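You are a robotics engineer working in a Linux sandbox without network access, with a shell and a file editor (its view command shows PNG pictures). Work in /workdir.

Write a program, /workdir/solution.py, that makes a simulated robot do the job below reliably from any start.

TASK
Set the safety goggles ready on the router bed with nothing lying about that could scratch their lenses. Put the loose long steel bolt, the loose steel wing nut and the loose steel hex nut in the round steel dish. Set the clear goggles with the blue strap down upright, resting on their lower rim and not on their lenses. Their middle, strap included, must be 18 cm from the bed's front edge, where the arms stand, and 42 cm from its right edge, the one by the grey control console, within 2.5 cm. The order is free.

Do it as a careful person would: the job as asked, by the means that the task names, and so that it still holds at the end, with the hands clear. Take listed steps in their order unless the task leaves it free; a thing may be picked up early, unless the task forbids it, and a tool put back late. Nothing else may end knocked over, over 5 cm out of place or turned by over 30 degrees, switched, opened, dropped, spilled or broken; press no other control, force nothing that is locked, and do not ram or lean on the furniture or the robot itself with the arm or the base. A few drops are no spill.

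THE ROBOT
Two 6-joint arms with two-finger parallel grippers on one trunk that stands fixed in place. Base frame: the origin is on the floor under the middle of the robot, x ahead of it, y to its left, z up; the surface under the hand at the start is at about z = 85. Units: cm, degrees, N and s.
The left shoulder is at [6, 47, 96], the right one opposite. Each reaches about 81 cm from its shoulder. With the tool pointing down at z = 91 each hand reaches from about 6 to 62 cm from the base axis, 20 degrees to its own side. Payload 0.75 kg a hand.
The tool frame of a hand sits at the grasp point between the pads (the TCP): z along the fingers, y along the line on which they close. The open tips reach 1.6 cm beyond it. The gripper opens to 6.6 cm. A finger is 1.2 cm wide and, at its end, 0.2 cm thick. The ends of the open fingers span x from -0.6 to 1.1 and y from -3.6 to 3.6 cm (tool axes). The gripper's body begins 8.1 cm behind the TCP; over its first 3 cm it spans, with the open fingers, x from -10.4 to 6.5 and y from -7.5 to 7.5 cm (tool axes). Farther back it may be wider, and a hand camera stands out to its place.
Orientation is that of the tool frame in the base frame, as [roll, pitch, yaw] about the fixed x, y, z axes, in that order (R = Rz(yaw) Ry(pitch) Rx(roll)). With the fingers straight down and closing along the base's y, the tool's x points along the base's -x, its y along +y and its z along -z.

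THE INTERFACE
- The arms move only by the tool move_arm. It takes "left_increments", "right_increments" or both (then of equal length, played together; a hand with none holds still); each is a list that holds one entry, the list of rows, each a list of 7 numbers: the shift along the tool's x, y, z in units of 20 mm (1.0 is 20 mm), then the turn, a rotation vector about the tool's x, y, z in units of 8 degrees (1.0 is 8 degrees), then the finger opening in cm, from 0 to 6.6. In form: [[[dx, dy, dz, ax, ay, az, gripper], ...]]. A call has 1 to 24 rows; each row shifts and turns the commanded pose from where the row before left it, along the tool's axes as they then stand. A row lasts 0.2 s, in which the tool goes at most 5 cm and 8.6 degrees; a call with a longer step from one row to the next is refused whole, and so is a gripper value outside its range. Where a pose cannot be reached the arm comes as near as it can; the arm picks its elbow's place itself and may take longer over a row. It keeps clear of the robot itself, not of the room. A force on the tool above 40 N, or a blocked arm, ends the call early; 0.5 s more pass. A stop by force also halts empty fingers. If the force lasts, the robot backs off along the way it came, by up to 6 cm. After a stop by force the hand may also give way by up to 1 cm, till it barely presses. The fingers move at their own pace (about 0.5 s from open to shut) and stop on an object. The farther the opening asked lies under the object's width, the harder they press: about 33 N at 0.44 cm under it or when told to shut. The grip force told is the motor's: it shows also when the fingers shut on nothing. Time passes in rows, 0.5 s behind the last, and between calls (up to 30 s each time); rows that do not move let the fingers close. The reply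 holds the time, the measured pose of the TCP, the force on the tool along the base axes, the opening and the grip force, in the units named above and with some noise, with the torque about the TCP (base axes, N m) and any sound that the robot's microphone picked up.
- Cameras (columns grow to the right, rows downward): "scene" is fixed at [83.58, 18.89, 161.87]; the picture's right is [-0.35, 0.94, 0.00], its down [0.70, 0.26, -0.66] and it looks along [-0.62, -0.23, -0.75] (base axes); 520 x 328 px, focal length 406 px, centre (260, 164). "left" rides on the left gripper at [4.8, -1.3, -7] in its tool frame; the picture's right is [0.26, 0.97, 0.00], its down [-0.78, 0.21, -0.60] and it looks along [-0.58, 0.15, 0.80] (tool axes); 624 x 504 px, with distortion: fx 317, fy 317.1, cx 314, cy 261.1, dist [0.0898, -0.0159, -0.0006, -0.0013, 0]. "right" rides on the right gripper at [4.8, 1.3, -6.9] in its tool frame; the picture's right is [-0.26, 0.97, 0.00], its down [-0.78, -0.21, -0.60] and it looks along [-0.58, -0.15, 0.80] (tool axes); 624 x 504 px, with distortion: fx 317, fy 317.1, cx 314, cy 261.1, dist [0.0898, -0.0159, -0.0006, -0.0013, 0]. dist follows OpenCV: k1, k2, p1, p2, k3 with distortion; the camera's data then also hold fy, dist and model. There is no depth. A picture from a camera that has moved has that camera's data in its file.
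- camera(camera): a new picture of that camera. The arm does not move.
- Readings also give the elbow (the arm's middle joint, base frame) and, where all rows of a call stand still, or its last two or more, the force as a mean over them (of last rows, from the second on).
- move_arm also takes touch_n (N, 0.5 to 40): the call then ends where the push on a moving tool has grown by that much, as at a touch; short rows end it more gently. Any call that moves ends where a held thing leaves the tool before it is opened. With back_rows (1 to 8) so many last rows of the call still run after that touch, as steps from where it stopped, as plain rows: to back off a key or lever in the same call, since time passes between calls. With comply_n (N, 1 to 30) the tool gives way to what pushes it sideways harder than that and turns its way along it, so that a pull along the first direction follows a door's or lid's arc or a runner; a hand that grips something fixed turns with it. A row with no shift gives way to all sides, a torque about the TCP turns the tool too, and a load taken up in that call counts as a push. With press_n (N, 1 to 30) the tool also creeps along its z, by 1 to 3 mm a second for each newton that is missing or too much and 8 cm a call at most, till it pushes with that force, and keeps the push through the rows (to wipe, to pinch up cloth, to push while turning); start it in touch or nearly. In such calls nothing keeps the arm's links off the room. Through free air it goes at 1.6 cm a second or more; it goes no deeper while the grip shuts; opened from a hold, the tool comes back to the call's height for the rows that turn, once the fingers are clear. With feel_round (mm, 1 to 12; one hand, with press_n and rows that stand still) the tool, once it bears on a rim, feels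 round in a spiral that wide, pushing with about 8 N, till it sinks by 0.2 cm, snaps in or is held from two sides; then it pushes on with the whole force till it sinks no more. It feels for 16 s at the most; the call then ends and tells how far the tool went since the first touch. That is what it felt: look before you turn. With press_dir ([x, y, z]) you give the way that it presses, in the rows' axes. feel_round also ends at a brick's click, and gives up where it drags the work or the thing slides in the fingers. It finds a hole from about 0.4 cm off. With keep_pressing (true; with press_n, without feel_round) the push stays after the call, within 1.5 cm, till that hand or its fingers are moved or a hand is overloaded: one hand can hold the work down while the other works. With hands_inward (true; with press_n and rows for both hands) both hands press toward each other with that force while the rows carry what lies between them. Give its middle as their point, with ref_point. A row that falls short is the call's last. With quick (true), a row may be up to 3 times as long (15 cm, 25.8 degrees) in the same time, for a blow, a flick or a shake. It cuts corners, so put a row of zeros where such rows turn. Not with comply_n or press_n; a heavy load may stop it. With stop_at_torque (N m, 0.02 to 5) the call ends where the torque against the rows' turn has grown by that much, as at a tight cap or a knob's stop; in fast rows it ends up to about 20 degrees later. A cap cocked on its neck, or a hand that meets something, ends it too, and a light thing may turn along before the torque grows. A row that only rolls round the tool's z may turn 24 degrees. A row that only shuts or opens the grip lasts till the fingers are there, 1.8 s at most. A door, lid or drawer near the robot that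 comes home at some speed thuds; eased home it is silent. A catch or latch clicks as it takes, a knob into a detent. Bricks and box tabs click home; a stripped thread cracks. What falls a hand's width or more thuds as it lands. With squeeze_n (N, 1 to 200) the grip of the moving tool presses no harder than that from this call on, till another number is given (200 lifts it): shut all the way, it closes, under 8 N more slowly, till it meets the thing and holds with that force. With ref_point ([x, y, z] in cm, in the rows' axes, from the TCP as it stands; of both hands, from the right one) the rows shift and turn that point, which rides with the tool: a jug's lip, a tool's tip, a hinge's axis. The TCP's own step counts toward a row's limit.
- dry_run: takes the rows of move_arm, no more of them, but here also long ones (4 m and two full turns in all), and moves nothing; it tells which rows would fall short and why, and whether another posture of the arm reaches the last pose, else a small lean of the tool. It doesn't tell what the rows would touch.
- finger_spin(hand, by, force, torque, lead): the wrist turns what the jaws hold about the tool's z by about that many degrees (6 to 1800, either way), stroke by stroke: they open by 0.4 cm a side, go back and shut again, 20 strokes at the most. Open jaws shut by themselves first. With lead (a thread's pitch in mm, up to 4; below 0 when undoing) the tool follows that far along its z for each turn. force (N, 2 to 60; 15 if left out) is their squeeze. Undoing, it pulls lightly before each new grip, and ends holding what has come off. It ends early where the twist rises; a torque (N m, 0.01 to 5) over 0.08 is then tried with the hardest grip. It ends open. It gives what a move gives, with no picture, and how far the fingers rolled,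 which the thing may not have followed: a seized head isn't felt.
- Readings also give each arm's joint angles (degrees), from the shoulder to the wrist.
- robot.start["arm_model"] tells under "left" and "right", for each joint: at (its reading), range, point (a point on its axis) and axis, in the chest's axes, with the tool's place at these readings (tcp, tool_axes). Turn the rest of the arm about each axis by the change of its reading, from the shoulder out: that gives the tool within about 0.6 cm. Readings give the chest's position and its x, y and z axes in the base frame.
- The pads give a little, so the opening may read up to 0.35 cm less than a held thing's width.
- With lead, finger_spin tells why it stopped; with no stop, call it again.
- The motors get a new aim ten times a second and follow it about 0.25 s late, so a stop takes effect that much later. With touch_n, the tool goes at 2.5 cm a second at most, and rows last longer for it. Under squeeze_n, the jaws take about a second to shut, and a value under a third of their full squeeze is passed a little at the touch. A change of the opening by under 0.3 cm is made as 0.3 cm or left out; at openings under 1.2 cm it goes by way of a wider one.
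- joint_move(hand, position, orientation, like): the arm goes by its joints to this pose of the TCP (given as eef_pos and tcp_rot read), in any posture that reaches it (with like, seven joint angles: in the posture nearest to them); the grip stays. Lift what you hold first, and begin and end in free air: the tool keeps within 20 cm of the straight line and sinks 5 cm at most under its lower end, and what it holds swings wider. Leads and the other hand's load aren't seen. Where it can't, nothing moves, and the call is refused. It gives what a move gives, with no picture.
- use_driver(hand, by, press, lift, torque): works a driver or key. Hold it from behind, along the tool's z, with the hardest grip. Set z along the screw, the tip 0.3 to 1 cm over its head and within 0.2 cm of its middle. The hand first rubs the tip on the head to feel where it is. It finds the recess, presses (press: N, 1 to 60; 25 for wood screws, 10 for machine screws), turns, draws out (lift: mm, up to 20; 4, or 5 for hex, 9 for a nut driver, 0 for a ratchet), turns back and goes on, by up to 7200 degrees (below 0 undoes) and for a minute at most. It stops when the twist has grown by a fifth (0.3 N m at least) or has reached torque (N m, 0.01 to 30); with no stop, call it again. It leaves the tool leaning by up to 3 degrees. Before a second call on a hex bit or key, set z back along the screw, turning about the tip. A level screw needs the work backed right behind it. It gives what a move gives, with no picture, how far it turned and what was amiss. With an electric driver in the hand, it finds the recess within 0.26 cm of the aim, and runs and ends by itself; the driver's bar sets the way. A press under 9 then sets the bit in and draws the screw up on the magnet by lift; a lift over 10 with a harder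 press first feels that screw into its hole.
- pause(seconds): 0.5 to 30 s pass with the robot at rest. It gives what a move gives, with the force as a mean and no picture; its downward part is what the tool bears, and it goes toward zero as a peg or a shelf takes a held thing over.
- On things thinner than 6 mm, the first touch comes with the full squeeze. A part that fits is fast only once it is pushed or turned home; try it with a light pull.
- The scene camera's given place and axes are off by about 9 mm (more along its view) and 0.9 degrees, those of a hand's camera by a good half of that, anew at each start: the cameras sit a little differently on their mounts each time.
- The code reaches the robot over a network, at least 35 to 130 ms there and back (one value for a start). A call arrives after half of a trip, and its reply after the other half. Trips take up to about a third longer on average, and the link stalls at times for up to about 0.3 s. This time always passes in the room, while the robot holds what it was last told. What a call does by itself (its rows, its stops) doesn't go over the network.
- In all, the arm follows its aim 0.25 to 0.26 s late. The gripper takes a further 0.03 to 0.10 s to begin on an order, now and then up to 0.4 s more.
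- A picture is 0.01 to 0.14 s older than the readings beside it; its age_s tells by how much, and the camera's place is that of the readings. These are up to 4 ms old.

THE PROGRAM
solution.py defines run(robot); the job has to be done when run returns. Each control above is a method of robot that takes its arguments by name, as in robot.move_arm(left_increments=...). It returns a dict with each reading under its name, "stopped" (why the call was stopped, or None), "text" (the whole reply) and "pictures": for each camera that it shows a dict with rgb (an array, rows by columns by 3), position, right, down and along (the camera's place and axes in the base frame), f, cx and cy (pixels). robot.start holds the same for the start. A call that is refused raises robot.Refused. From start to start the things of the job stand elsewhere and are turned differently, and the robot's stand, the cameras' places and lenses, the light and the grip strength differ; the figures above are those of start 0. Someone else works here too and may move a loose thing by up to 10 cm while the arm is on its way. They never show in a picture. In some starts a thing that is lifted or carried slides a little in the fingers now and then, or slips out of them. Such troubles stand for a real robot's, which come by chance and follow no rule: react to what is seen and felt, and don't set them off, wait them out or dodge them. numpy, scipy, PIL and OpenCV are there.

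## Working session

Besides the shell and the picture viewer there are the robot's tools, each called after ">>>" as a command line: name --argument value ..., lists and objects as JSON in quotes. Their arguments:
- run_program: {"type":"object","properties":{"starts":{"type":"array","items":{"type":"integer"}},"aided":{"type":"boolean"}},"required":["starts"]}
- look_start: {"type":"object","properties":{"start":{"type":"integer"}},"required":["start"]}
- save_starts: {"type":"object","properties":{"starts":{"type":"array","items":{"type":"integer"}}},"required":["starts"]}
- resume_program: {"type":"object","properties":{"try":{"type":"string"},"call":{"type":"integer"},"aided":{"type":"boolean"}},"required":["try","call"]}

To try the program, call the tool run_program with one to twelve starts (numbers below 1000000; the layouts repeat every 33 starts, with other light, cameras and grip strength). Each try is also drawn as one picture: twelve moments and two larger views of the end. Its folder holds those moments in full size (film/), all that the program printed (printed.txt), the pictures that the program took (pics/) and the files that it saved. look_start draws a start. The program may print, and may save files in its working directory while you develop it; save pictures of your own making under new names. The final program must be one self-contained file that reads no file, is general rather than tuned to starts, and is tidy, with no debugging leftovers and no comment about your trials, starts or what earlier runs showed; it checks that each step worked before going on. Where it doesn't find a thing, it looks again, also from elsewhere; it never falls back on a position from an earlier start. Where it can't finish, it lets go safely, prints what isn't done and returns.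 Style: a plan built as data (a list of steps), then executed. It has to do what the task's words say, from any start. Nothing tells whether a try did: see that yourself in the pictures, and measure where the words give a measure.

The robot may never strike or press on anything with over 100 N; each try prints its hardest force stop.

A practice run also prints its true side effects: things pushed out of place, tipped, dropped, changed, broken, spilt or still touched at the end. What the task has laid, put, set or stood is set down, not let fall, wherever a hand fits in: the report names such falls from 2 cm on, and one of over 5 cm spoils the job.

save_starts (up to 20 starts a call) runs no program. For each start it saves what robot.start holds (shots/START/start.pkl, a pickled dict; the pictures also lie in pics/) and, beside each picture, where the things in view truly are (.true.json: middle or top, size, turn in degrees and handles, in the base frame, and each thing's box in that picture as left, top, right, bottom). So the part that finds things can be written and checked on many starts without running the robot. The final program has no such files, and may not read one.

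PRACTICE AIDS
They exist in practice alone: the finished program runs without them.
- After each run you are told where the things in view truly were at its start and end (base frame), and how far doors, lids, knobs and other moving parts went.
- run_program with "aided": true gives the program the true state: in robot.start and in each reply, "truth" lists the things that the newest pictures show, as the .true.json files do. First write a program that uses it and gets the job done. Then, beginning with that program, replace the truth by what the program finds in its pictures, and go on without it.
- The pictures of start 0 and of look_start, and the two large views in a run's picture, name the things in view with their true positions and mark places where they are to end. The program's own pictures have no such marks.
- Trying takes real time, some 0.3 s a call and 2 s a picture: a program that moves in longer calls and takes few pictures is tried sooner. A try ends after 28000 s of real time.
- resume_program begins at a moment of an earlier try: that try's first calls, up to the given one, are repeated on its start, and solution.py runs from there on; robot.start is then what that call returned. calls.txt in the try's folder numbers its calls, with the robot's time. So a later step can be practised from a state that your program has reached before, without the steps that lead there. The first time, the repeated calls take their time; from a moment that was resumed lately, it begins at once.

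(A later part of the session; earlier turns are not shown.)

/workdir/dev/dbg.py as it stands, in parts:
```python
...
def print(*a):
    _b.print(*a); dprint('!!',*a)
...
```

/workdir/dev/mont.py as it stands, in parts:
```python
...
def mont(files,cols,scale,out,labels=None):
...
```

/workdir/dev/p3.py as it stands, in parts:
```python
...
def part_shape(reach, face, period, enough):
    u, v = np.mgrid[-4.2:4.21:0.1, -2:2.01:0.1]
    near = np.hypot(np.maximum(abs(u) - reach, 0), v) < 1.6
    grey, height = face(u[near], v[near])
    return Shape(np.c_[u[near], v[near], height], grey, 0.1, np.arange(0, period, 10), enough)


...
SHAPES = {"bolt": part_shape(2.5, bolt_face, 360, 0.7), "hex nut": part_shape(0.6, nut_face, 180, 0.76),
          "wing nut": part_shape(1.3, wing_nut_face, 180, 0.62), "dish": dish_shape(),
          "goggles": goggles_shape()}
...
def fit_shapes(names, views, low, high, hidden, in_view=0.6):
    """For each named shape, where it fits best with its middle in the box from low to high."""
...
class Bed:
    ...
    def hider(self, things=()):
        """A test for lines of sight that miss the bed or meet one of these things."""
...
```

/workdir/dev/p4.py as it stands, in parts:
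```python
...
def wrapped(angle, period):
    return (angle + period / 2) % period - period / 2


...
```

```bash
cd /workdir && cat dev/p3.py
```

```text
# ------------------------------------------------------------------------------------ shapes

@dataclass
class Shape:
    """Points on a thing's upward faces (grey) and beside them (bed), about the thing's middle."""
    points: np.ndarray
    grey: np.ndarray
    step: float         # grid on which it is searched
    yaws: np.ndarray    # turns at which it is searched
    enough: float       # score from which it counts as found


@dataclass
class Thing:
    name: str
    place: np.ndarray
    yaw: float
    score: float
    in_dish: bool = False

    def point(self, along):
        return self.place + rot_z(self.yaw)[:2, 0] * along

    @property
    def solids(self):
        return [over(self.place, DISH_FLOOR * self.in_dish) + solid @ rot_z(self.yaw).T
                for solid in SOLIDS[self.name]]

    @property
    def points(self):
        return np.vstack(self.solids)

    @property
    def face(self):
        shape = SHAPES[self.name]
        return self.place + (shape.points[shape.grey] @ rot_z(self.yaw).T)[:, :2]

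    @property
    def sureness(self):
        return self.score - SHAPES[self.name].enough


score, sureness = attrgetter("score"), attrgetter("sureness")


def part_shape(reach, face, period, enough):
    u, v = np.mgrid[-4.2:4.21:0.1, -2:2.01:0.1]
    near = np.hypot(np.maximum(abs(u) - reach, 0), v) < 1.6
    grey, height = face(u[near], v[near])
    return Shape(np.c_[u[near], v[near], height], grey, 0.1, np.arange(0, period, 10), enough)


def bolt_face(u, v):
    return (abs(u) < 2.87) & (abs(v) < np.where(u < -2.2, 0.85, 0.48)), np.where(u < -2.2, 1.3, 0.85)


def nut_face(u, v):
    flats = np.max([abs(u * np.cos(a) + v * np.sin(a)) for a in np.radians([30, 90, 150])], axis=0)
    return (flats < 0.85) & (np.hypot(u, v) > 0.36), np.full(len(u), 0.85)


def wing_nut_face(u, v):
    radius = np.hypot(u, v)
    return ((radius > 0.27) & ((radius < 0.62) | (abs(u) < 1.85) & (abs(v) < 0.17)),
            np.select([abs(u) < 0.85, abs(u) < 1.35], [0.85, 1.3], 1.7))


def ring(radius, count):
    angles = np.linspace(0, 2 * np.pi, count, endpoint=False)
    return radius * np.c_[np.cos(angles), np.sin(angles)]


def mirrored(half, count):
    """Evenly spaced points on a curve that is given from the middle line to one side."""
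    whole = np.vstack([np.array(half[:0:-1]) * [1, -1, 1], half])
    way = np.r_[0, np.cumsum(length(np.diff(whole, axis=0)))]
    return np.stack([np.interp(np.linspace(0, way[-1], count), way, column) for column in whole.T], -1)


DISH_RADIUS, DISH_HEIGHT = 7.5, 4.2
DISH_FLOOR_RADIUS, DISH_FLOOR = 5.6, 1.4        # the bowl stands on a narrow foot
# The goggles face along +x; their middle is that of frame and strap together.
GOGGLES_HEIGHT, BROW_DEPTH = 7.5, 3.8
STRAP = mirrored([(-7.8, 0, 1), (-7.7, 2, 1), (-7.1, 4, 1.2), (-5.6, 6.1, 1.8), (-3.4, 7.4, 3),
                  (-1.5, 7.8, 3.8), (0.3, 7.8, 3.9)], 70)
BROW = mirrored([(5.8, 0, 7.3), (5.6, 2, 7.3), (4.95, 4, 7.3), (4.05, 5.5, 7.3)], 24)


def dish_shape():
    radii = (2, 4, 6.2, 6.8, 7.2, 7.8, 8.2, 8.8)
    points = np.vstack([ring(radius, int(12 * radius)) for radius in radii])
    return Shape(np.c_[points, np.full(len(points), DISH_HEIGHT)], length(points) < DISH_RADIUS,
                 0.25, np.zeros(1), 0.62)


def goggles_shape():
    strap = np.c_[STRAP[:, :2], STRAP[:, 2].round()]
    grey = np.vstack([strap, strap] + [BROW + [shift, 0, 0] for shift in (-1.5, -0.8, 0, 0.8, 1.5)])
    bare = np.vstack([strap * [scale, scale, 1] for scale in (0.4, 0.83, 1.17)]
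                     + [BROW + [shift, 0, 0] for shift in (-2.7, 2.4, 3.2)])
    points = np.vstack([grey, bare])
    return Shape(points, np.arange(len(points)) < len(grey), 0.25, np.arange(0, 360, 10), 0.55)


PARTS = ("bolt", "wing nut", "hex nut")
SHAPES = {"bolt": part_shape(2.5, bolt_face, 360, 0.7), "hex nut": part_shape(0.6, nut_face, 180, 0.76),
          "wing nut": part_shape(1.3, wing_nut_face, 180, 0.62), "dish": dish_shape(),
          "goggles": goggles_shape()}


def block(half_length, half_width, height):
    return np.array(list(product(np.linspace(-half_length, half_length, 9),
                                 np.linspace(-half_width, half_width, 3), (0, height))))


def goggles_solids():
    frame = [BROW * [1, 1, 0] + [shift, 0, height]
             for shift in np.linspace(-1.9, 2.1, 5) for height in (0, GOGGLES_HEIGHT)]
    temples = [mirrored([(8.2, 0, height), (7.3, 4.5, height), (5.5, 7.2, height), (0.5, 7.9, height)], 50)
               for height in (0.8, 6.7)]
    strap = [np.vstack([STRAP[first:first + 11] * [scale, scale, 1] + [0, 0, edge]
                        for scale in (0.96, 1.05) for edge in (-1.2, 1.2)])
             for first in range(0, len(STRAP), 10)]
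    return [np.vstack(frame + temples)] + strap


# Each thing's bulk, as the points of convex solids.
SOLIDS = {
    "bolt": [block(2.9, 0.9, 1.7)], "hex nut": [block(0.9, 0.85, 0.9)], "wing nut": [block(1.9, 0.6, 1.9)],
    "dish": [np.vstack([np.c_[ring(radius, 80), np.full(80, height)] for radius, height in
                        np.linspace((DISH_FLOOR_RADIUS, DISH_FLOOR - 0.4), (DISH_RADIUS, DISH_HEIGHT), 6)])],
    "goggles": goggles_solids(),
}


def agreement(all_sums, grey_sums, needed):
    """Correlation of the greyness with a shape, from sums of (seen, grey, grey squared).

    It counts for less if fewer of the shape's points are seen than are needed.
    """
    seen = np.maximum(all_sums[..., 0], 1e-3)
    share, mean = grey_sums[..., 0] / seen, all_sums[..., 1] / seen
    spread = np.maximum(all_sums[..., 2] / seen - mean ** 2, 0) + 0.05 ** 2
    correlation = (grey_sums[..., 1] / seen - share * mean) / np.sqrt(
        np.maximum(share * (1 - share), 0.03) * spread)
    return correlation * np.clip(seen / needed, 0, 1)


def fit_shapes(names, views, low, high, hidden, in_view=0.6):
    """For each named shape, where it fits best with its middle in the box from low to high."""
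    step = SHAPES[names[0]].step
    pad = int(max(length(SHAPES[name].points[:, :2]).max() for name in names) / step) + 2
    xs, ys = (np.arange(a - pad * step, b + (pad + 1) * step, step) for a, b in zip(low, high))
    heights = np.unique(np.concatenate([SHAPES[name].points[:, 2] for name in names]))
    maps = [evidence(views, grid(xs, ys, height), GREY, hidden) for height in heights]
    maps = np.float32([np.dstack([seen, seen * grey, seen * grey ** 2]) for grey, seen in maps])

    def search(shape, levels, yaw):
        cells = np.rint(shape.points[:, :2] @ rot_z(yaw)[:2, :2].T / step).astype(int) + pad
        sums = []
        for weights in (np.ones(len(cells)), shape.grey):
            kernels = np.zeros((len(heights), 2 * pad + 1, 2 * pad + 1), np.float32)
            np.add.at(kernels, (levels, cells[:, 0], cells[:, 1]), weights)
            sums.append(sum(cv2.filter2D(maps[level], -1, kernels[level])[pad:-pad, pad:-pad]
                            for level in np.unique(levels)))
        scores = agreement(*sums, in_view * len(cells))
        row, column = np.unravel_index(scores.argmax(), scores.shape)
        return scores[row, column], xs[row + pad], ys[column + pad], yaw

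    def loss(pose, shape, levels):
        cells = (shape.points[:, :2] @ rot_z(pose[2])[:2, :2].T + pose[:2] - [xs[0], ys[0]]) / step
        values = np.stack([ndimage.map_coordinates(maps[..., k], [levels, *cells.T], order=1)
                           for k in range(3)], -1)
        return -agreement(values.sum(0), values[shape.grey].sum(0), in_view * len(cells))

    fits = {}
    for name in names:
        shape = SHAPES[name]
        levels = np.searchsorted(heights, shape.points[:, 2])
        rough = np.array(max(search(shape, levels, yaw) for yaw in shape.yaws)[1:], float)
        simplex = np.vstack([rough, rough + np.diag([step, step, 5])])
        best = minimize(loss, rough, (shape, levels), "Nelder-Mead",
                        options={"initial_simplex": simplex, "maxfev": 80})
        fits[name] = Thing(name, best.x[:2], best.x[2], -best.fun)
    return fits


# ----------------------------------------------------------------------------------- the bed

WORK_AREA = (np.array([18.0, -62.0]), np.array([70.0, 56.0]))     # what the hands can get at


class Bed:
    """The bed's own frame: from its front right corner, away from the robot and to the left."""

    def __init__(self, views):
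        step = 0.2
        xs, ys = np.arange(10, 42, step), np.arange(-50, 40, 1.0)
        wood, _ = evidence(views, grid(xs, ys, 0), WOOD)
        edge = xs[ndimage.gaussian_filter1d(wood, 1.5, axis=0, order=1).argmax(0)]
        lines = [np.polyfit(ys[[a, b]], edge[[a, b]], 1) for a, b in combinations(range(0, len(ys), 6), 2)]
        on_line = max((abs(np.polyval(line, ys) - edge) < 0.4 for line in lines), key=np.sum)
        if on_line.mean() < 0.4:
            raise Trouble("the bed's front edge was not found")
        slope, front = np.polyfit(ys[on_line], edge[on_line], 1)
        self.yaw = -np.degrees(np.arctan(slope))
        self.axes = rot_z(self.yaw)[:2, :2]

        inward, leftward = np.arange(1.5, 20, 0.5), np.arange(-98, -45, step)
        wood, seen = evidence(views, grid(inward, leftward, 0) @ rot_z(self.yaw).T + [front, 0, 0], WOOD)
        rise = ndimage.gaussian_filter1d(wood, 1.5, order=1) * ndimage.minimum_filter1d(seen, 15)
        edge = leftward[rise.argmax(1)]
        on_line = abs(edge - np.median(edge)) < 0.5
        if on_line.mean() < 0.6 or np.median(rise.max(1)) < 0.05:
            raise Trouble("the bed's right edge was not found")
        self.corner = self.axes @ [0, edge[on_line].mean()] + [front, 0]

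    def place(self, from_front, from_right):
        return self.corner + self.axes @ [from_front, from_right]

    def measure(self, places):
        """Distances from the front edge and from the right edge."""
        return (places - self.corner) @ self.axes

    def hider(self, things=()):
        """A test for lines of sight that miss the bed or meet one of these things."""
        solids = [solid for thing in things for solid in thing.solids]
        covered = cache(lambda view: np.pad(view.outline(solids, 0.45), (0, 2), "edge"))

        def hidden(view, sight, pixels):
            slope = sight[:, :2] / np.minimum(sight[:, 2:], -1e-3)
            inside = self.measure(view.place[:2] + slope * (BED - view.place[2]))
            columns, rows = pixels.astype(int).T
            return (inside.min(1) < 0.25) | covered(view)[rows, columns]
        return hidden


def fixture_points(views, hidden):
    """Points on what stands on the bed: grey bodies, and edges on which the views agree well above it."""
    xs, ys = (np.arange(low, high, 0.2) for low, high in zip(*WORK_AREA))

    def edge_agreement(height):
        points = grid(xs, ys, height).reshape(-1, 3)
        samples = np.array([view.sample(points, hidden).reshape(len(xs), len(ys), 4) for view in views])
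        weights = np.sqrt(ndimage.minimum_filter(samples[..., 3], (1, 5, 5)))
        slopes = np.array(np.gradient(samples[..., WOOD], axis=(1, 2)))
        pairs = weights * (weights.sum(0) - weights)
        shared = ((weights * slopes).sum(1) ** 2 - ((weights * slopes) ** 2).sum(1)).sum(0)
        whole = (pairs * ((slopes ** 2).sum(0) + 0.002)).sum(0) + 0.001
        return cv2.GaussianBlur(shared, (0, 0), 2) / cv2.GaussianBlur(whole, (0, 0), 2)

    flat = np.max([edge_agreement(height) for height in (-0.4, 0.1, 0.6, 1.2)], axis=0)
    high = np.max([edge_agreement(height) for height in (1.9, 2.3)], axis=0)
    edges = ndimage.binary_closing(high > np.maximum(flat, 0.25), np.ones((9, 9)))
    edges = ndimage.binary_opening(edges, np.ones((11, 11)))
    grey, seen = evidence(views, grid(xs, ys, 1.5), GREY, hidden)
    bodies = ndimage.binary_opening(grey * seen > 0.7, iterations=3)
    return np.vstack([grid(xs, ys, 2.3)[::2, ::2][edges[::2, ::2]],
                      grid(xs, ys, 3.5)[::2, ::2][bodies[::2, ::2]]])


def grey_specks(views, low, high, hidden):
    """The middles of small grey things that lie by themselves."""
    step = 0.15
    xs, ys = (np.arange(a - 5, b + 5, step) for a, b in zip(low, high))
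    grey, seen = evidence(views, grid(xs, ys, 0.9), GREY, hidden)
    grey = np.float32(grey * (seen > 0.5))
    ground = cv2.resize(ndimage.percentile_filter(grey[::4, ::4], 35, 15), grey.shape[::-1])
    grey = grey - np.clip(ground, -0.1, 0.2)
    labels, _ = ndimage.label(ndimage.binary_dilation(grey > 0.3, iterations=2))
    specks = []
    for label, box in enumerate(ndimage.find_objects(labels), 1):
        rows, columns = np.nonzero((labels[box] == label) & (grey[box] > 0.3))
        points = np.c_[xs[box[0]][rows], ys[box[1]][columns]]
        middle = points.mean(0)
        if (0.35 < len(points) * step ** 2 < 10 and length(points - middle).max() < 4
                and np.all((low < middle) & (middle < high))):
            specks.append(middle)
    return specks


def is_apart(place, outlines):
    return all(length(points - place).min() > 1 for points in outlines)


def has_moved(dish, view, hidden):
    """Whether a close view, which holds a part of the dish at most, is at odds with its place."""
    shape = SHAPES["dish"]
    grey, seen = evidence([view], over(dish.place) + shape.points, GREY, hidden)
    wrong = seen * abs(np.clip(grey / 0.4, 0, 1) - shape.grey)
    print("dish wrong", round(wrong.sum() / (seen.sum() + 1e-6), 2), round(seen.mean(), 2))  # DBG
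    return wrong.mean() > 0.22 * max(seen.mean(), 0.1)


class DishFloor:
    """What stands out from the dish's smooth floor."""
    STEP = 0.15

    def __init__(self, views, dish):
        def hidden(view, sight, _):
            slope = sight[:, :2] / sight[:, 2:]
            at_floor, at_rim = (length(view.place[:2] + slope * (BED + height - view.place[2]) - dish.place)
                                for height in (DISH_FLOOR, DISH_HEIGHT))
            return (length(slope) > 0.7) | (at_floor > DISH_FLOOR_RADIUS - 0.6) | (at_rim > DISH_RADIUS - 1)

        offsets = np.arange(-6, 6.01, self.STEP)
        points = grid(dish.place[0] + offsets, dish.place[1] + offsets, DISH_FLOOR + 0.9)
        detail, seen = evidence(views, points, DETAIL, hidden)
        self.places = points[..., :2]
        bare = np.interp(length(self.places - dish.place), [0.5, 1.4, 4.2, 5.6], [0.34, 0.15, 0.15, 0.26])
        self.detail = np.float32(np.clip((ndimage.grey_closing(detail, 3) - bare) / 0.35, 0, 1) * seen)

    def fit(self, name, area):
        """Where a part fits best in an area of the floor."""
        shape, fits = SHAPES[name], []
        for yaw in shape.yaws:
            face = shape.points[shape.grey] @ rot_z(yaw).T
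            kernel = np.histogram2d(face[:, 0], face[:, 1], np.arange(-22.5, 23) * self.STEP)[0] / len(face)
            cover = cv2.filter2D(self.detail * area, -1, ndimage.gaussian_filter(kernel, 1),
                                 borderType=cv2.BORDER_CONSTANT)
            fits.append(Thing(name, self.places.reshape(-1, 2)[cover.argmax()], yaw, cover.max(), True))
        return max(fits, key=score)

    def fit_near(self, part):
        return self.fit(part.name, KDTree(part.face).query(self.places)[0] < 1.3)

    def fit_together(self, names):
        """Where the named parts fit best, side by side."""
        def fit_in_turn(order):
            area = np.ones(self.detail.shape, bool)
            for name in order:
                part = self.fit(name, area)
                area &= KDTree(part.face).query(self.places)[0] > 0.55
                yield part
        return max(map(list, map(fit_in_turn, permutations(names))), key=lambda parts: min(map(score, parts)))
```

```bash
cd /workdir && cat dev/p4.py
```

```text
# ---------------------------------------------------------------------------------- planning

@dataclass
class Hold:
    """A way to take a thing."""
    along: float        # where along its length
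    level: float        # at which height it is gripped
    tips: float         # height of the fingertips; at 0 they feel for the bed
    across: float       # the line on which the fingers close, as a turn from its length
    period: float       # the turn after which that line suits again
    leeway: float       # how far that line may well be off
    opening: float
    widths: tuple       # least and most opening at which it is held
    squeeze: float = 30
    cost: float = 0


@dataclass
class Grasp:
    arm: Arm
    pose: tuple
    hold: Hold
    thing: Thing

    def thing_at(self, pose):
        """Where the thing gets to when the hand goes to a pose."""
        spin = pose[1] @ self.pose[1].T
        place = pose[0][:2] + spin[:2, :2] @ (self.thing.place - self.pose[0][:2])
        return replace(self.thing, place=place, yaw=self.thing.yaw + bearing(spin[:, 0]))

    def shifted_to(self, place, lift=0.0):
        """The hand's pose with the thing, unturned, over a place."""
        return self.pose[0] + [*(place - self.thing.place), lift], self.pose[1]

    def swung_to(self, place, lift=0.0, twist=0.0):
        """The hand's pose over a place, turned along with the arm and by twist about the vertical."""
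        tip = np.append(place, self.pose[0][2] + lift)
        swung = bearing(tip - self.arm.shoulder) - bearing(self.pose[0] - self.arm.shoulder)
        return tip, rot_z(swung + twist) @ self.pose[1]


HOLDS = {"bolt": [Hold(-0.5, 0.7, 0, 90, 180, 12, 3.2, (0.4, 2.2))],
         "hex nut": [Hold(0, 0.4, 0, 30, 60, 10, 3.4, (0.4, 2.2))],
         "wing nut": [Hold(0, 0.5, 0, 90, 180, 22, 3.1, (0.15, 4)),             # by its hub
                      Hold(0, 1.4, 0.3, 0, 180, 7, 5.6, (0.15, 4), cost=2)],    # by its wings' ends
         "goggles": [Hold(5.8, 7.3, 5.6, 0, 180, 5, WIDE, (2.5, 5.2), squeeze=15)]}     # by the frame's top
SWING_HEIGHT = GOGGLES_HEIGHT + 6       # from here up the fingertips may swing freely
HOVER = DISH_HEIGHT + 1.3               # this far up a hand takes its last look, and a part clears the rim
# The gripper's rail, camera and drive: from x, to x, half width, distance behind the fingertips.
HAND_BLOCKS = [(-2.9, 2.8, 7.5, 9.6), (2.8, 6.2, 2.3, 8.3), (-10.8, -2.9, 2.5, 10.2)]
HAND_CORNERS = np.array([(x, y, -behind) for low, high, half, behind in HAND_BLOCKS
                         for x in (low, high) for y in (-half, half)])


def wrapped(angle, period):
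    return (angle + period / 2) % period - period / 2


def shortfall(value, wanted):
    return max(wanted - value, 0) ** 2


def hovering(pose, by=HOVER):
    return drawn_back(pose, pose[0][2] - BED + by)


def strain(arm, pose):
    """A cost for a stretched elbow, with which the arm is stiff and feels little, and for a wound wrist."""
    joints = arm.joints_for(pose)
    return shortfall(joints[2], 50) / 120 + (joints[5] / 200) ** 2


def clearance(pose, gap, points):
    """How far the hand stays from these points; negative where it would meet one."""
    x, y, z = ((points - pose[0]) @ pose[1]).T
    spread = finger_spread(np.clip(-z, 0, 8), gap)
    outside = [(abs(x) - spread[:, 0], abs(y) - spread[:, 1], z)]
    outside += [(np.maximum(low - x, x - high), abs(y) - half, z + behind)
                for low, high, half, behind in HAND_BLOCKS]
    return np.max(outside, axis=1).min(initial=10)


def cheapest(choices, further_cost):
    """Of (cost, choice) pairs, the choice that costs least with its further cost; None if none will do."""
    best, least = None, np.inf
    for cost, choice in sorted(choices, key=lambda pair: pair[0]):
        if cost >= least:
            break
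        cost += further_cost(choice)
        if cost < least:
            best, least = choice, cost
    return best


def plan_grasp(arms, thing, obstacles, delivers):
    """The best way to take a thing. delivers(grasp) tells how well, from 0 to 1, it suits the thing's goal."""
    obstacles = obstacles[length(obstacles - over(thing.place)) < 24]
    leans = [*product(range(0, 46, 4), [0]), *product((7, 14, 21, 28), range(0, 360, 30))]
    choices = []
    for arm, hold, (lean, way) in product(arms, HOLDS[thing.name], leans):
        aim = over(thing.point(hold.along), hold.level)
        leaning = turn(rot_z(bearing(aim - arm.shoulder) + way)[:, 1] * -lean)
        for spin in range(0, 360, 10):
            axes = leaning @ downward(thing.yaw + hold.across + spin)
            off = wrapped(bearing(axes[:, 1]) - thing.yaw - hold.across, hold.period) / hold.leeway
            uneven = axes[2, 1] / 0.12
            if abs(off) < 2.1 and abs(uneven) < 1.8:
                dip = abs(axes[2]) @ finger_spread(0, hold.opening)
                grasp = Grasp(arm, drawn_back((aim, axes), hold.tips + dip), hold, thing)
                choices.append((hold.cost + off ** 2 + uneven ** 2 + (lean / 20) ** 2, grasp))

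    def further_cost(grasp):
        arm, pose = grasp.arm, grasp.pose
        body_height = pose[0][2] - BED + (HAND_CORNERS @ pose[1][2]).min()
        if body_height < 1.5 or not arm.reaches(raised(pose, -0.5), raised(pose, 1.5), hovering(pose),
                                                drawn_back(pose, SWING_HEIGHT)):
            return np.inf
        room = min(clearance(pose, grasp.hold.opening, obstacles), clearance(hovering(pose), WIDE, obstacles))
        return (3 * shortfall(room, 1) + 0.3 * shortfall(body_height, 5.5) + strain(arm, pose)
                + 8 * (1 - delivers(grasp)))

    best = cheapest(choices, further_cost)
    if best is None:
        raise Trouble(f"no hand reaches the {thing.name}")
    return best


def plan_set_down(grasp, spots, obstacles):
    """The best pose to set a held part down at, of spots given as (cost, place, height)."""
    arm, nearest = grasp.arm, KDTree(obstacles)

    def further_cost(pose):
        if not arm.reaches(raised(pose, -0.5), raised(pose, 1.5), *line(arm.pose, hovering(pose), 5)):
            return np.inf
        return (10 * shortfall(nearest.query(grasp.thing_at(pose).points)[0].min(), 1.2)
                + 5 * shortfall(clearance(pose, arm.gap + 1, obstacles), 1) + strain(arm, pose))

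    best = cheapest([(cost + (twist / 90) ** 2, grasp.swung_to(place, height, twist))
                     for (cost, place, height), twist in product(spots, range(-90, 91, 15))], further_cost)
    if best is None:
        raise Trouble(f"there is nowhere in reach to set the {grasp.thing.name} down")
    return best


def is_free(grasp, route, obstacles):
    """Whether the hand with its load gets from pose to pose of a route without meeting anything."""
    for pose in (pose for start, end in zip(route, route[1:]) for pose in line(start, end, 0.5)):
        high = obstacles[obstacles[:, 2] > BED + pose[0][2] - grasp.pose[0][2] - 0.7, :2]
        room = KDTree(grasp.thing_at(pose).points[:, :2]).query(high)[0].min(initial=10)
        if min(room, clearance(pose, grasp.arm.gap, obstacles)) < 0.6 or not grasp.arm.reaches(pose):
            return False
    return True


def plan_slide(arms, dish, moves, contents, obstacles):
    """An arm and the two poses between which its shut fingers draw the dish along from inside.

    moves holds (cost, shift of the dish) pairs to choose from.
    """
    nearest = KDTree(obstacles[:, :2])
    choices = []
    for (cost, move), arm, lean in product(moves, arms, (0, 10, 20, 30)):
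        room = nearest.query([dish.place + move / 2, dish.place + move])[0].min() - DISH_RADIUS
        axes = downward(bearing(over(dish.place) - arm.shoulder), -lean)
        start, end = ((over(dish.place + move / length(move) * far, DISH_FLOOR + 1.1), axes)
                      for far in (DISH_FLOOR_RADIUS - 0.9, DISH_FLOOR_RADIUS + 0.1 + length(move)))
        choices.append((cost + 10 * shortfall(room, 1) + (lean / 20) ** 2, (arm, start, end)))

    def further_cost(choice):
        arm, start, end = choice
        if not arm.reaches(start, end, drawn_back(start, SWING_HEIGHT), drawn_back(end, SWING_HEIGHT)):
            return np.inf
        return 10 * shortfall(clearance(start, 0, contents), 0.6) + strain(arm, end)

    best = cheapest(choices, further_cost)
    if best is None:
        raise Trouble("no hand can slide the dish")
    return best


def plan_views(arms, place, distance, first_side):
    """Arms and poses that show a place from three sides, above the fingers in the picture."""
    usable = []
    for arm, yaw, pitch in product(arms, range(0, 360, 20), range(-30, 41, 10)):
        axes = downward(yaw, pitch)
        sight = axes @ arm.mount[1] @ [0, -0.31, 0.95]
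        pose = over(place, 1) - distance * sight + axes @ (TIP - arm.mount[0]), axes
        if pose[0][2] > BED + SWING_HEIGHT and pose[0][0] > 22 and arm.reaches(pose):
            awkward = 0.004 * length(pose[0] - arm.shoulder) + 0.0004 * abs(arm.joints_for(pose)[3::2]).sum()
            usable.append((awkward, sight, (arm, pose)))
    views = []
    for side in first_side + np.array([0, 120, 240])[:len(usable)]:
        wanted = rot_z(side) @ [0.31, 0, -0.95]
        best = np.argmin([awkward + length(sight - wanted) for awkward, sight, _ in usable])
        views.append(usable.pop(best)[2])
    return sorted(views, key=lambda view: view[0].side)
```

```bash
cd /workdir && cat dev/p5.py; cat dev/mk.sh; cat dev/inj.py; cat dev/e25.py; cat dev/ld.py
```

```text
# ----------------------------------------------------------------------------------- the job

STRAY = 12.0            # how far from its last place a thing is sought first
ON_MARK = 1.3           # how near to their mark the goggles have to be seen
CLEAR_OF_DISH = 9.0     # a part nearer than this to the dish's middle lies too far under its rim to be taken


class Job:
    def __init__(self, robot):
        self.arms = [Arm(robot, side) for side in ("right", "left")]
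        self.mishaps = (Trouble, robot.Refused)
        self.bed = None
        self.fixtures = None                # points on what stands on the bed and is not part of the job
        self.marks = []                     # grey specks that were there from the start and are no parts
        self.things = {}                    # where each thing was last seen, held or set down
        self.doubted = set(SHAPES)          # things that have to be found before they count
        self.dish_shift = np.zeros(2)       # how far the dish has been slid
        self.queried = np.full(2, np.inf)   # the dish's place when a close look last spoke against it
        self.in_hand = None
        self.inspected = False

    # What holds

    def has_bearings(self):
        return self.fixtures is not None

    def from_dish(self, name):
        known = name in self.things and "dish" in self.things
        return length(self.things[name].place - self.things["dish"].place) if known else np.inf

    def in_dish(self):
        return {name for name, thing in self.things.items() if thing.in_dish}

    def is_stowed(self, name):
        return name in self.in_dish() - self.doubted

    def dish_is_back(self):
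        return length(self.dish_shift) < 2

    def goggles_are_set(self):
        return ("goggles" not in self.doubted
                and length(self.things["goggles"].place - self.bed.place(FROM_FRONT, FROM_RIGHT)) < ON_MARK)

    def is_inspected(self):
        return self.inspected

    def others(self, *names):
        return [thing for thing in self.things.values() if thing.name not in self.doubted.union(names)]

    def obstacles(self, *but):
        return np.vstack([self.fixtures] + [thing.points for thing in self.others(*but)])

    # Looking

    def park(self, but=None):
        for arm in self.arms:
            pose = listed_pose(PARK[arm.side])
            if arm is not but and length(arm.pose[0] - pose[0]) > 5:
                arm.swing(pose)

    def photograph(self, stations):
        views = []
        for arm, pose in stations:
            self.park(but=arm)
            try:
                arm.swing(pose)
            except self.mishaps as mishap:
                print(f"a viewpoint was not reached: {mishap}")
            views.append(arm.look())
        return views

    def survey(self):
        return self.photograph((arm, listed_pose(entry)) for arm in self.arms for entry in SURVEY[arm.side])

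    def accept(self, thing):
        """Note where a thing is; what lies in the dish goes along with it."""
        if thing.name == "dish":
            for part in self.things.values():
                if part.in_dish:
                    part.place = part.place + thing.place - self.things["dish"].place
        self.things[thing.name] = thing
        self.doubted.discard(thing.name)

    def recognise(self, names, views, low, high):
        """Note those of the named, doubted things that the views show in the box from low to high."""
        for name in set(names) - set(PARTS):
            thing = fit_shapes([name], views, low, high, self.bed.hider())[name]
            if thing.sureness > 0:
                self.accept(thing)
        if set(names) & set(PARTS):
            self.recognise_parts(set(names) & set(PARTS), views, low, high)
        print("seen", [(n, self.things[n].place.round(1).tolist(), round(float(self.things[n].score), 2)) for n in names if n not in self.doubted])  # DBG

    def recognise_parts(self, names, views, low, high):
        """Seek parts by their shapes on the bed, then in the dish, then in any new speck: they may have tipped."""
        hidden = self.bed.hider(thing for thing in self.things.values() if thing.name not in PARTS)
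        known = self.marks + [thing.points[:, :2] for thing in self.others("dish") if not thing.in_dish]
        fits = [fit_shapes(PARTS, views, speck - 1.2, speck + 1.2, hidden)
                for speck in grey_specks(views, low, high, hidden) if is_apart(speck, known)]
        odd = []
        for fit in sorted(fits, key=lambda fit: -max(map(sureness, fit.values()))):
            part = max(fit.values(), key=sureness)
            if (part.sureness > 0.07 if part.name in self.in_dish() else
                    part.sureness > 0 and part.name in self.doubted):
                self.accept(part)
            else:
                odd.append(fit)
        if not self.has_bearings():
            self.marks = [] if names & self.doubted else [fit["hex nut"].face for fit in odd]
            return

        if names & self.doubted and "dish" not in self.doubted:
            floor = DishFloor(views, self.things["dish"])
            for name in names & self.doubted & self.in_dish():
                part = floor.fit_near(self.things[name])
                if part.score > 0.85:
                    self.accept(part)
            if names & self.doubted:
                parts = floor.fit_together(names & self.doubted | self.in_dish())
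                print("together", len(parts), round(min(map(score, parts)), 2))  # DBG
                if min(map(score, parts)) > 0.83:
                    for part in parts:
                        self.accept(part)

        for part in sorted((fit[name] for fit in odd for name in names), key=score, reverse=True):
            print("odd", part.name, part.place.round(1), round(part.score, 2))  # DBG
            if (part.name in self.doubted - self.in_dish() and part.score > 0.45
                    and is_apart(part.place, [self.obstacles("dish")[:, :2]])):
                self.accept(part)

    def seek(self, *names):
        """Look for doubted things near the first one's last place, then from other sides, then all over."""
        for distance, first_side in ((26, 0), (35, 60)):
            if self.doubted.intersection(names) and names[0] in self.things:
                place = self.things[names[0]].place
                views = self.photograph(plan_views(self.arms, place, distance, first_side))
                if views:
                    self.recognise(self.doubted.intersection(names), views, place - STRAY, place + STRAY)
        if self.doubted.intersection(names):
            self.doubted |= {"dish", "goggles"}
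            self.recognise(self.doubted & {*names, "dish", "goggles"}, self.survey(), *WORK_AREA)

    def locate(self, name):
        self.seek(name)
        if name in self.doubted:
            raise Trouble(f"the {name} could not be found")
        return self.things[name]

    def glance(self, view, thing):
        """A thing as a hand sees it from close above."""
        hidden = self.bed.hider(other for other in self.others(thing.name) if not other.in_dish)
        fits = fit_shapes([thing.name], [view], thing.place - 2, thing.place + 2, hidden, in_view=0.25)
        print("glance", thing.name, (fits[thing.name].place - thing.place).round(2), round(wrapped(fits[thing.name].yaw - thing.yaw, 360)), round(fits[thing.name].score, 2))  # DBG
        return fits[thing.name]

    def check_dish(self, view):
        """Have the dish sought if a close view speaks against its place, but only once for each place."""
        dish = self.things.get("dish")
        if (dish and length(dish.place - self.queried) > 1
                and has_moved(dish, view, self.bed.hider(self.others("dish", *self.in_dish())))):
            self.queried = dish.place
            raise Trouble("a close look did not show the dish in the expected place")

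    # Handling

    def pick(self, name, delivers):
        """Close a hand on a thing, after a last look that it is still there."""
        thing = self.locate(name)
        grasp = plan_grasp(self.arms, thing, self.obstacles(name), delivers)
        arm, hold = grasp.arm, grasp.hold
        print("grasp", name, arm.side, "across %d lean %.0f off %.0f uneven %.0f room %.1f" % (hold.across, np.degrees(np.arccos(-grasp.pose[1][2, 2])), wrapped(bearing(grasp.pose[1][:, 1]) - thing.yaw - hold.across, hold.period), np.degrees(grasp.pose[1][2, 1]), clearance(grasp.pose, hold.opening, self.obstacles(name))))  # DBG
        self.park(but=arm)
        arm.swing(drawn_back(grasp.pose, SWING_HEIGHT))
        arm.glide(hovering(grasp.pose))
        view = arm.look()
        self.check_dish(view)
        seen = self.glance(view, thing)
        self.doubted.add(name)
        self.inspected = False
        shift = seen.place - thing.place
        if (seen.score < 0.65 * thing.score or length(shift) > (0.7 if name in PARTS else 1.1)
                or abs(wrapped(seen.yaw - thing.yaw, hold.period)) > 20):
            raise Trouble(f"the last look did not show the {name} in the expected place")
        thing.place = thing.place + shift / 2
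        pose = grasp.pose[0] + [*shift / 2, 0], grasp.pose[1]
        arm.grip(hold.opening)
        if hold.tips:
            arm.settle(hovering(pose, 2.5), 0.8, 0.2)
            arm.settle(pose, 0.4, 0.2)
        elif arm.feel_down(pose) > 0.6:
            raise Trouble(f"the fingers came down on something by the {name}")
        self.in_hand = grasp = replace(grasp, pose=arm.pose)
        arm.grip(0, squeeze_n=hold.squeeze)
        print("gap", arm.gap)  # DBG
        self.check_hold()
        return grasp

    def check_hold(self):
        least, most = self.in_hand.hold.widths
        if not least < self.in_hand.arm.gap < most:
            raise Trouble(f"the fingers do not hold the {self.in_hand.thing.name}")

    def carry(self, route):
        grasp = self.in_hand
        for pose in route:
            try:
                grasp.arm.settle(pose, 1.0, 0.4)
            finally:
                self.things[grasp.thing.name] = grasp.thing_at(grasp.arm.pose)
            self.check_hold()

    def set_down(self, pose):
        """Lower what is in hand till it rests, and leave it there."""
        grasp = self.in_hand
        grasp.arm.feel_down(pose)
        self.things[grasp.thing.name] = grasp.thing_at(grasp.arm.pose)
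        self.let_go(grasp.arm)

    def let_go(self, arm):
        """Open the fingers a little, draw them out, then open them wide."""
        if arm.opening == 0:
            arm.grip(arm.gap + (0.8 if arm.gap < 4 else 2.4))
        self.in_hand = None
        if arm.height < SWING_HEIGHT - 1.5:
            arm.glide(drawn_back(arm.pose, SWING_HEIGHT), 0.9)
        if arm.opening < WIDE:
            arm.grip(WIDE)

    def put_back(self):
        """Set what is still in hand down where it was taken."""
        grasp = self.in_hand
        if grasp and grasp.arm.gap > 0.15:
            if length(grasp.arm.pose[0] - grasp.pose[0]) > 0.7:
                lift = max(grasp.arm.pose[0][2] - grasp.pose[0][2], HOVER if grasp.thing.name in PARTS else 1.5)
                for pose in (grasp.arm.pose, grasp.pose):
                    grasp.arm.glide(drawn_back(pose, grasp.pose[0][2] - BED + lift))
                grasp.arm.feel_down(grasp.pose)
            self.things[grasp.thing.name] = grasp.thing

    def recover(self):
        """After a mishap: get both hands empty, open and up."""
        self.doubted.add("dish")
        for move in [self.put_back] + 3 * [partial(self.let_go, arm) for arm in self.arms]:
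            try:
                move()
            except self.mishaps as mishap:
                print(f"while getting clear: {mishap}")

    def slide_dish(self, moves):
        dish = self.locate("dish")
        moves = [(cost, move) for cost, move in moves if self.bed.measure(dish.place + move).min() > 5]
        arm, start, end = plan_slide(self.arms, dish, moves, self.obstacles("dish"),
                                     self.obstacles("dish", *self.in_dish()))
        self.park(but=arm)
        self.inspected = False
        arm.swing(drawn_back(start, SWING_HEIGHT))
        arm.grip(0)
        arm.settle(hovering(start, 2.5), 1.0, 0.3)
        arm.settle(start, 0.5, 0.3)
        arm.settle(end, 0.3, 0.4)
        arm.glide(((2 * end[0] + start[0]) / 3, end[1]))
        self.let_go(arm)
        self.doubted.add("dish")
        self.dish_shift += self.locate("dish").place - dish.place

    # Steps

    def get_bearings(self):
        views = self.survey()
        calibrate(self.arms, views)
        self.bed = Bed(views)
        self.recognise(SHAPES, views, *WORK_AREA)
        self.fixtures = fixture_points(views, self.bed.hider(self.things.values()))

    def uncover(self, name):
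        """Slide the dish away from a part that lies under its rim, or was lost beside it."""
        if self.from_dish(name) < (DISH_RADIUS + STRAY if name in self.doubted else CLEAR_OF_DISH):
            away = self.things["dish"].place - self.things[name].place
            if name in self.doubted:
                away *= DISH_FLOOR_RADIUS / length(away)
            self.doubted.add(name)
            moves = [move for far in (3, 4.5, 6) for move in ring(far, 24) if length(self.dish_shift + move) < 8]
            self.slide_dish([(shortfall(length(away + move), 11.5) + 0.2 * length(move), move) for move in moves])

    def spots(self):
        """Where a part may be set down: in the dish, or else where the other hand can take it over."""
        dish = self.things["dish"].place
        between = np.array(list(product(range(4, 22, 3), range(-6, 7, 3)))) + [self.bed.corner[0], 0]
        room = KDTree(self.obstacles()[:, :2]).query(between)[0]
        return ([(0.2 * (3 - length(offset)), dish + offset, DISH_FLOOR)
                 for offset in np.vstack([ring(3, 12), ring(1.8, 8), [0, 0]])]
                + [(40, place, 0) for place in between[(room > 4) & (length(between - dish) > DISH_RADIUS)]])

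    def route_for_part(self, grasp, goal):
        """Low over the bed and up before the dish if that way is free, else high all the way."""
        here, obstacles = grasp.arm.pose, self.obstacles()
        ground = grasp.pose[0][2] - BED
        end = drawn_back(goal, ground + HOVER)
        level = [drawn_back(here, ground + HOVER), end]
        before_rim = [pose for pose in line(*level, 0.5)
                      if length(pose[0][:2] - self.things["dish"].place) > DISH_RADIUS + 4][-1:]
        routes = [[hovering(here, 1.5), gate, end] for gate in before_rim if grasp.arm.height < ground + 1]
        over_all = [drawn_back(pose, ground + GOGGLES_HEIGHT + 1.3) for pose in level] + [end]
        return next((route for route in routes + [level, over_all] if is_free(grasp, route, obstacles)), level)

    def stow(self, name):
        def delivers(grasp):
            poses = [grasp.swung_to(place, DISH_FLOOR) for place in self.things["dish"].place + ring(3, 6)]
            return np.mean([grasp.arm.reaches(raised(pose, -0.5), hovering(pose)) for pose in poses])

        self.locate("dish")
        self.seek(name)
        if name not in self.in_dish():
            self.uncover(name)
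        if self.locate(name).in_dish:
            return
        self.locate("dish")
        grasp = self.pick(name, delivers)
        goal = plan_set_down(grasp, self.spots(), self.obstacles())
        self.carry(self.route_for_part(grasp, goal))
        self.check_dish(grasp.arm.look())
        self.set_down(goal)
        if self.from_dish(name) < DISH_RADIUS:
            self.things[name].in_dish = True
            self.doubted.add("dish")
        self.seek(name, "dish")

    def return_dish(self):
        self.slide_dish([(length(offset), offset - self.dish_shift) for offset in [np.zeros(2), *ring(1.2, 8)]])

    def set_goggles(self):
        def delivers(grasp):
            return grasp.arm.reaches(*line(grasp.pose, grasp.shifted_to(mark), 5), grasp.shifted_to(mark, HOVER))

        mark, lane = self.bed.place(FROM_FRONT, FROM_RIGHT), self.bed.place(FROM_FRONT - 2, FROM_RIGHT)
        self.locate("goggles")
        if self.goggles_are_set():
            return
        self.seek("dish")
        grasp = self.pick("goggles", delivers)
        routes = [[grasp.shifted_to(place, lift) for place in (grasp.thing.place, lane)] for lift in (1.5, 3.2, HOVER)]
        route = next((route for route in routes if is_free(grasp, route, self.obstacles())), routes[-1])
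        print("lift", route[0][0][2] - grasp.pose[0][2])  # DBG
        self.carry(route + [grasp.shifted_to(mark, 1.5)])
        self.set_down(grasp.shifted_to(mark))
        self.locate("goggles")

    def inspect(self):
        """Look the whole bed over once more; whatever is not as it should be is taken up again."""
        stowed = set(filter(self.is_stowed, PARTS))
        views = self.survey()
        self.doubted = set(SHAPES)
        self.recognise(stowed | {"dish", "goggles"}, views, *WORK_AREA)
        self.inspected = True


@dataclass
class Step:
    title: str
    act: object         # a method of Job that does the step
    is_done: object     # one that tells whether it is done
    arguments: tuple = ()


PLAN = [
    Step("survey the bed", Job.get_bearings, Job.has_bearings),
    Step("put the wing nut in the dish", Job.stow, Job.is_stowed, ("wing nut",)),
    Step("put the bolt in the dish", Job.stow, Job.is_stowed, ("bolt",)),
    Step("put the hex nut in the dish", Job.stow, Job.is_stowed, ("hex nut",)),
    Step("slide the dish back to its place", Job.return_dish, Job.dish_is_back),
    Step("set the goggles on their mark", Job.set_goggles, Job.goggles_are_set),
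    Step("look the result over", Job.inspect, Job.is_inspected),
]
ROUNDS, ATTEMPTS = 3, 4


def execute(job, step):
    for _ in range(ATTEMPTS):
        if step.is_done(job, *step.arguments):
            return
        try:
            step.act(job, *step.arguments)
        except job.mishaps as mishap:
            print(f"{step.title}: {mishap}")
            job.recover()


def run(robot):
    job = Job(robot)
    for step in ROUNDS * PLAN:
        execute(job, step)
        if not job.has_bearings():
            break
    try:
        job.park()
    except job.mishaps as mishap:
        print(f"while parking: {mishap}")
    undone = [step.title for step in PLAN if not step.is_done(job, *step.arguments)]
    print("not done: " + "; ".join(undone) if undone else "all done")
cd /workdir/dev; cat p1.py p2.py p3.py p4.py p5.py rec.py dbg.py $1 | sed '/# DBG/s/print(/dprint(/' > ../solution.py; python3 -m py_compile ../solution.py


# dev only: let each part go once close to the dish's rim, to practise the recovery
_carry=Job.carry; _done=set()
def _c(self,route):
    g=self.in_hand; n=g.thing.name
    if n in _done or n=='goggles': return _carry(self,route)
    _done.add(n); c=self.things['dish'].place
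    D=np.random.default_rng(int(abs(g.thing.place.sum())*1000)).uniform(7.2,9.2)
    path=[(i,p) for i,(a,b) in enumerate(zip(route,route[1:])) for p in line(a,b,0.1)]
    i,p=next(((i,p) for i,p in path if length(p[0][:2]-c)<D),path[-1])
    _carry(self,route[:i+1]+[p]); g.arm.grip(g.arm.gap+1.5); g.arm.grip(0)
    raise Trouble('practice drop at %.1f'%D)
Job.carry=_c
from ld import *
ims=[];lab=[];S=[]
for d in sorted(glob.glob('/workdir/runs/014*')):
    arms,V,T,log=loadrun(d);bed=Bed(V[:20]);c=xy(T['steel parts dish'])
    off=fit_shapes(['dish'],V[:20],c-1,c+1,bed.hider())['dish'].place-c
    idx=[i for i,(n,k,r) in enumerate(log) if n=='camera']
    for l in open(d+'/dbg.txt'):
        if ' seen [(\'wing nut' in l and int(l.split()[0])>50:
            vs=[V[j] for j,i in enumerate(idx) if i<int(l.split()[0])][-3:]
            t=[t for v in vs for t in v.truth if t['name']=='wing nut' and t['centre'][2]<86.2]
            if not t: continue
            t=t[0];o=np.arange(-3,3.01,.03);p=xy(t)+off
            P=grid(o,o,.5)@rot_z(t['yaw']).T+[*p,0]
            im=cv2.cvtColor(np.uint8(np.clip(255*evidence(vs,P,GREY)[0],0,255)),cv2.COLOR_GRAY2BGR);im[::33,::33]=(0,0,255);im[1::33,1::33]=(0,0,255)
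            u=np.float32(vs[0].pixels(P));ims+=[im,cv2.remap(vs[0].rgb[...,::-1].copy(),u,None,cv2.INTER_CUBIC)];lab+=['%s t%d'%(d[-2:],t['tilt'])]*2
            print(l.strip()[:60],p.round(1),t['yaw'],t['size']);S.append((vs,p,t['yaw'],bed))
mont(ims[:12],6,1,'o.png',lab)
import pickle,sys,os,glob,numpy as np,cv2
from mont import mont
np.set_printoptions(precision=2,suppress=True,linewidth=200)
for _f in ('p1.py','p2.py','p3.py','p4.py','p5.py'):
    if os.path.exists('/workdir/dev/'+_f): exec(compile(open('/workdir/dev/'+_f).read(),'/workdir/dev/'+_f,'exec'))
class Fake: pass
def loadrun(d,cache=True):
    """-> arms, views (first 20 = survey), truth dict, log"""
    d=d if os.path.exists(d) else '/workdir/runs/'+d
    st,log=pickle.load(open(d+'/log.pkl','rb')); rb=Fake(); rb.start=st
    arms={s:Arm(rb,s) for s in('left','right')};V=[];T={}
    if isinstance(log[0],dict): log=[x for r in log for x in(('move_arm',{},r['last']),('camera',{'camera':r['cam']},r))];N=52
    else: N=20
    for n,k,r in [('start',{},st)]+log:
        if 'left_eef_pos' in r:
            for a in arms.values(): a.reply=r
        if n=='camera' and k['camera'] in arms:
            V.append(View(arms[k['camera']],r['pictures'][k['camera']])); V[-1].truth=r.get('truth')
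        for t in r.get('truth') or []:
            if t.get('foot_top_z',[0])[0]<85.3: T.setdefault(t['name'],t)
    arms=list(arms.values())
    if cache and os.path.exists(d+'/cal.pkl'):
        for a,e in zip(arms,pickle.load(open(d+'/cal.pkl','rb'))): a.errors,a.fingers,a.bed_tint=e
    else:
        calibrate(arms,V[:N]); pickle.dump([(a.errors,a.fingers,a.bed_tint) for a in arms],open(d+'/cal.pkl','wb'))
    for v in V: v.relocate()
    return arms,V,T,log
def crop(v,c,r,size=150,gamma=.8):
    u=v.pixels(np.array(c,float));h=r*330/length(v.place-c)
    if not(h<u[0]<624-h and h<u[1]<504-h) or v.arm.fingers[int(u[1]),int(u[0])]: return None
    k=size/2/h
    return cv2.warpAffine((255*(v.rgb[...,::-1]/255)**gamma).astype(np.uint8),np.array([[k,0,size/2-k*u[0]],[0,k,size/2-k*u[1]]]),(size,size),flags=cv2.INTER_CUBIC)
def xy(t): return np.array([v for k,v in t.items() if k in('middle','at','pos','position','place','xyz','centre','center')][0][:2],float)
```

```bash
cd /workdir/dev && cat ed.py && cat > e26.py <<'EOF'
exec(open('e25.py').read().replace("mont(ims","0 and mont(ims"))
def mk(h1,h2,w,top,sl,end,v0):
    def tipped(u,v):
        hub=(abs(u)<0.62)&(abs(v-0.15)<top)
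        wings=(abs(u)>0.45)&(abs(u)<end)&(abs(v+sl*(abs(u)-0.55)-v0)<w)
        return hub|wings,np.where(abs(u)<0.7,h1,h2)
    return part_shape(1.3,tipped,360,0.7)
for par in [(1.1,.5,.42,.55,.83,1.85,0),(1.1,.3,.42,.55,.83,1.85,0),(.85,.5,.42,.55,.83,1.85,0),(.85,.5,.5,.55,.83,1.85,0),(.85,.5,.5,.55,.7,1.85,0),(.85,.5,.5,.55,.83,1.95,0),(.85,.5,.5,.55,.83,1.85,.1),(.85,.5,.5,.62,.83,1.85,0)]:
    SHAPES['t']=mk(*par);out=[]
    for vs,p,yaw,bed in S:
        f=fit_shapes(['t'],vs,p-1.2,p+1.2,bed.hider())['t'];out.append('%.2f %s %d'%(f.score,(f.place-p).round(1),wrapped(f.yaw-yaw,360)))
    print(par,out)
EOF
python3 e26.py
```

```text
def sub(f,*pairs):
    s=open(f).read()
    for a,b in zip(pairs[::2],pairs[1::2]):
        assert s.count(a)==1,(f,a,s.count(a)); s=s.replace(a,b)
    open(f,'w').write(s)
def between(f,a,b,new):
    s=open(f).read();i=s.index(a);j=s.index(b,i) if b else len(s);open(f,'w').write(s[:i]+new+s[j:])
75 seen [('wing nut', [47.8, 12.5], 0.47)] [48.7 12. ] 178.0 [3.8, 1.2, 1.9]
97 seen [('wing nut', [47.8, 12.1], 0.48)] [48.7 12. ] 178.0 [3.8, 1.2, 1.9]
75 seen [('wing nut', [38.1, 11.0], 0.53)] [37.5 10.9] 4.0 [3.8, 1.2, 1.9]
77 seen [('wing nut', [49.0, 9.8], 0.52)] [49.2  9.2] 115.0 [3.8, 1.2, 1.9]
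75 seen [('wing nut', [42.1, 13.4], 0.83)] [42.1 13.4] -158.0 [3.8, 1.2, 1.9]
(1.1, 0.5, 0.42, 0.55, 0.83, 1.85, 0) ['0.63 [ 0.1 -0.2] 2', '0.86 [-0.  -0.4] 0', '0.66 [ 0.2 -0.2] -177', '0.81 [-0.3  0.1] -4', '0.56 [-0.1  0.1] -35']
(1.1, 0.3, 0.42, 0.55, 0.83, 1.85, 0) ['0.64 [ 0.1 -0.3] 2', '0.86 [-0.  -0.4] 0', '0.66 [ 0.2 -0.2] -177', '0.81 [-0.3  0.2] -5', '0.56 [-0.   0.1] 33']
(0.85, 0.5, 0.42, 0.55, 0.83, 1.85, 0) ['0.64 [ 0.1 -0.3] 2', '0.86 [ 0.  -0.4] 2', '0.66 [ 0.2 -0.2] -177', '0.82 [-0.3  0.1] -1', '0.55 [0.  0.1] 32']
(0.85, 0.5, 0.5, 0.55, 0.83, 1.85, 0) ['0.66 [ 0.1 -0.2] 3', '0.88 [-0.  -0.4] 0', '0.66 [ 0.1 -0.2] -177', '0.83 [-0.3  0. ] -1', '0.52 [-0.1  0.1] -25']
(0.85, 0.5, 0.5, 0.55, 0.7, 1.85, 0) ['0.67 [ 0.1 -0.2] 2', '0.88 [ 0.  -0.3] 2', '0.68 [ 0.1 -0.2] -176', '0.84 [-0.2  0.1] -2', '0.54 [-0.1  0.1] -22']
(0.85, 0.5, 0.5, 0.55, 0.83, 1.95, 0) ['0.65 [ 0.1 -0.2] 3', '0.87 [-0.  -0.4] 0', '0.65 [ 0.1 -0.3] -178', '0.82 [-0.3  0.1] -2', '0.51 [-0.2  0.1] -27']
(0.85, 0.5, 0.5, 0.55, 0.83, 1.85, 0.1) ['0.67 [ 0.1 -0.2] 2', '0.88 [ 0.  -0.3] 1', '0.67 [ 0.1 -0.2] -177', '0.84 [-0.2  0.1] -1', '0.54 [-0.1  0.1] -22']
(0.85, 0.5, 0.5, 0.62, 0.83, 1.85, 0) ['0.65 [ 0.1 -0.2] 3', '0.86 [ 0.  -0.3] 2', '0.65 [ 0.1 -0.3] -177', '0.81 [-0.3  0. ] -1', '0.54 [-0.   0.2] 31']
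```

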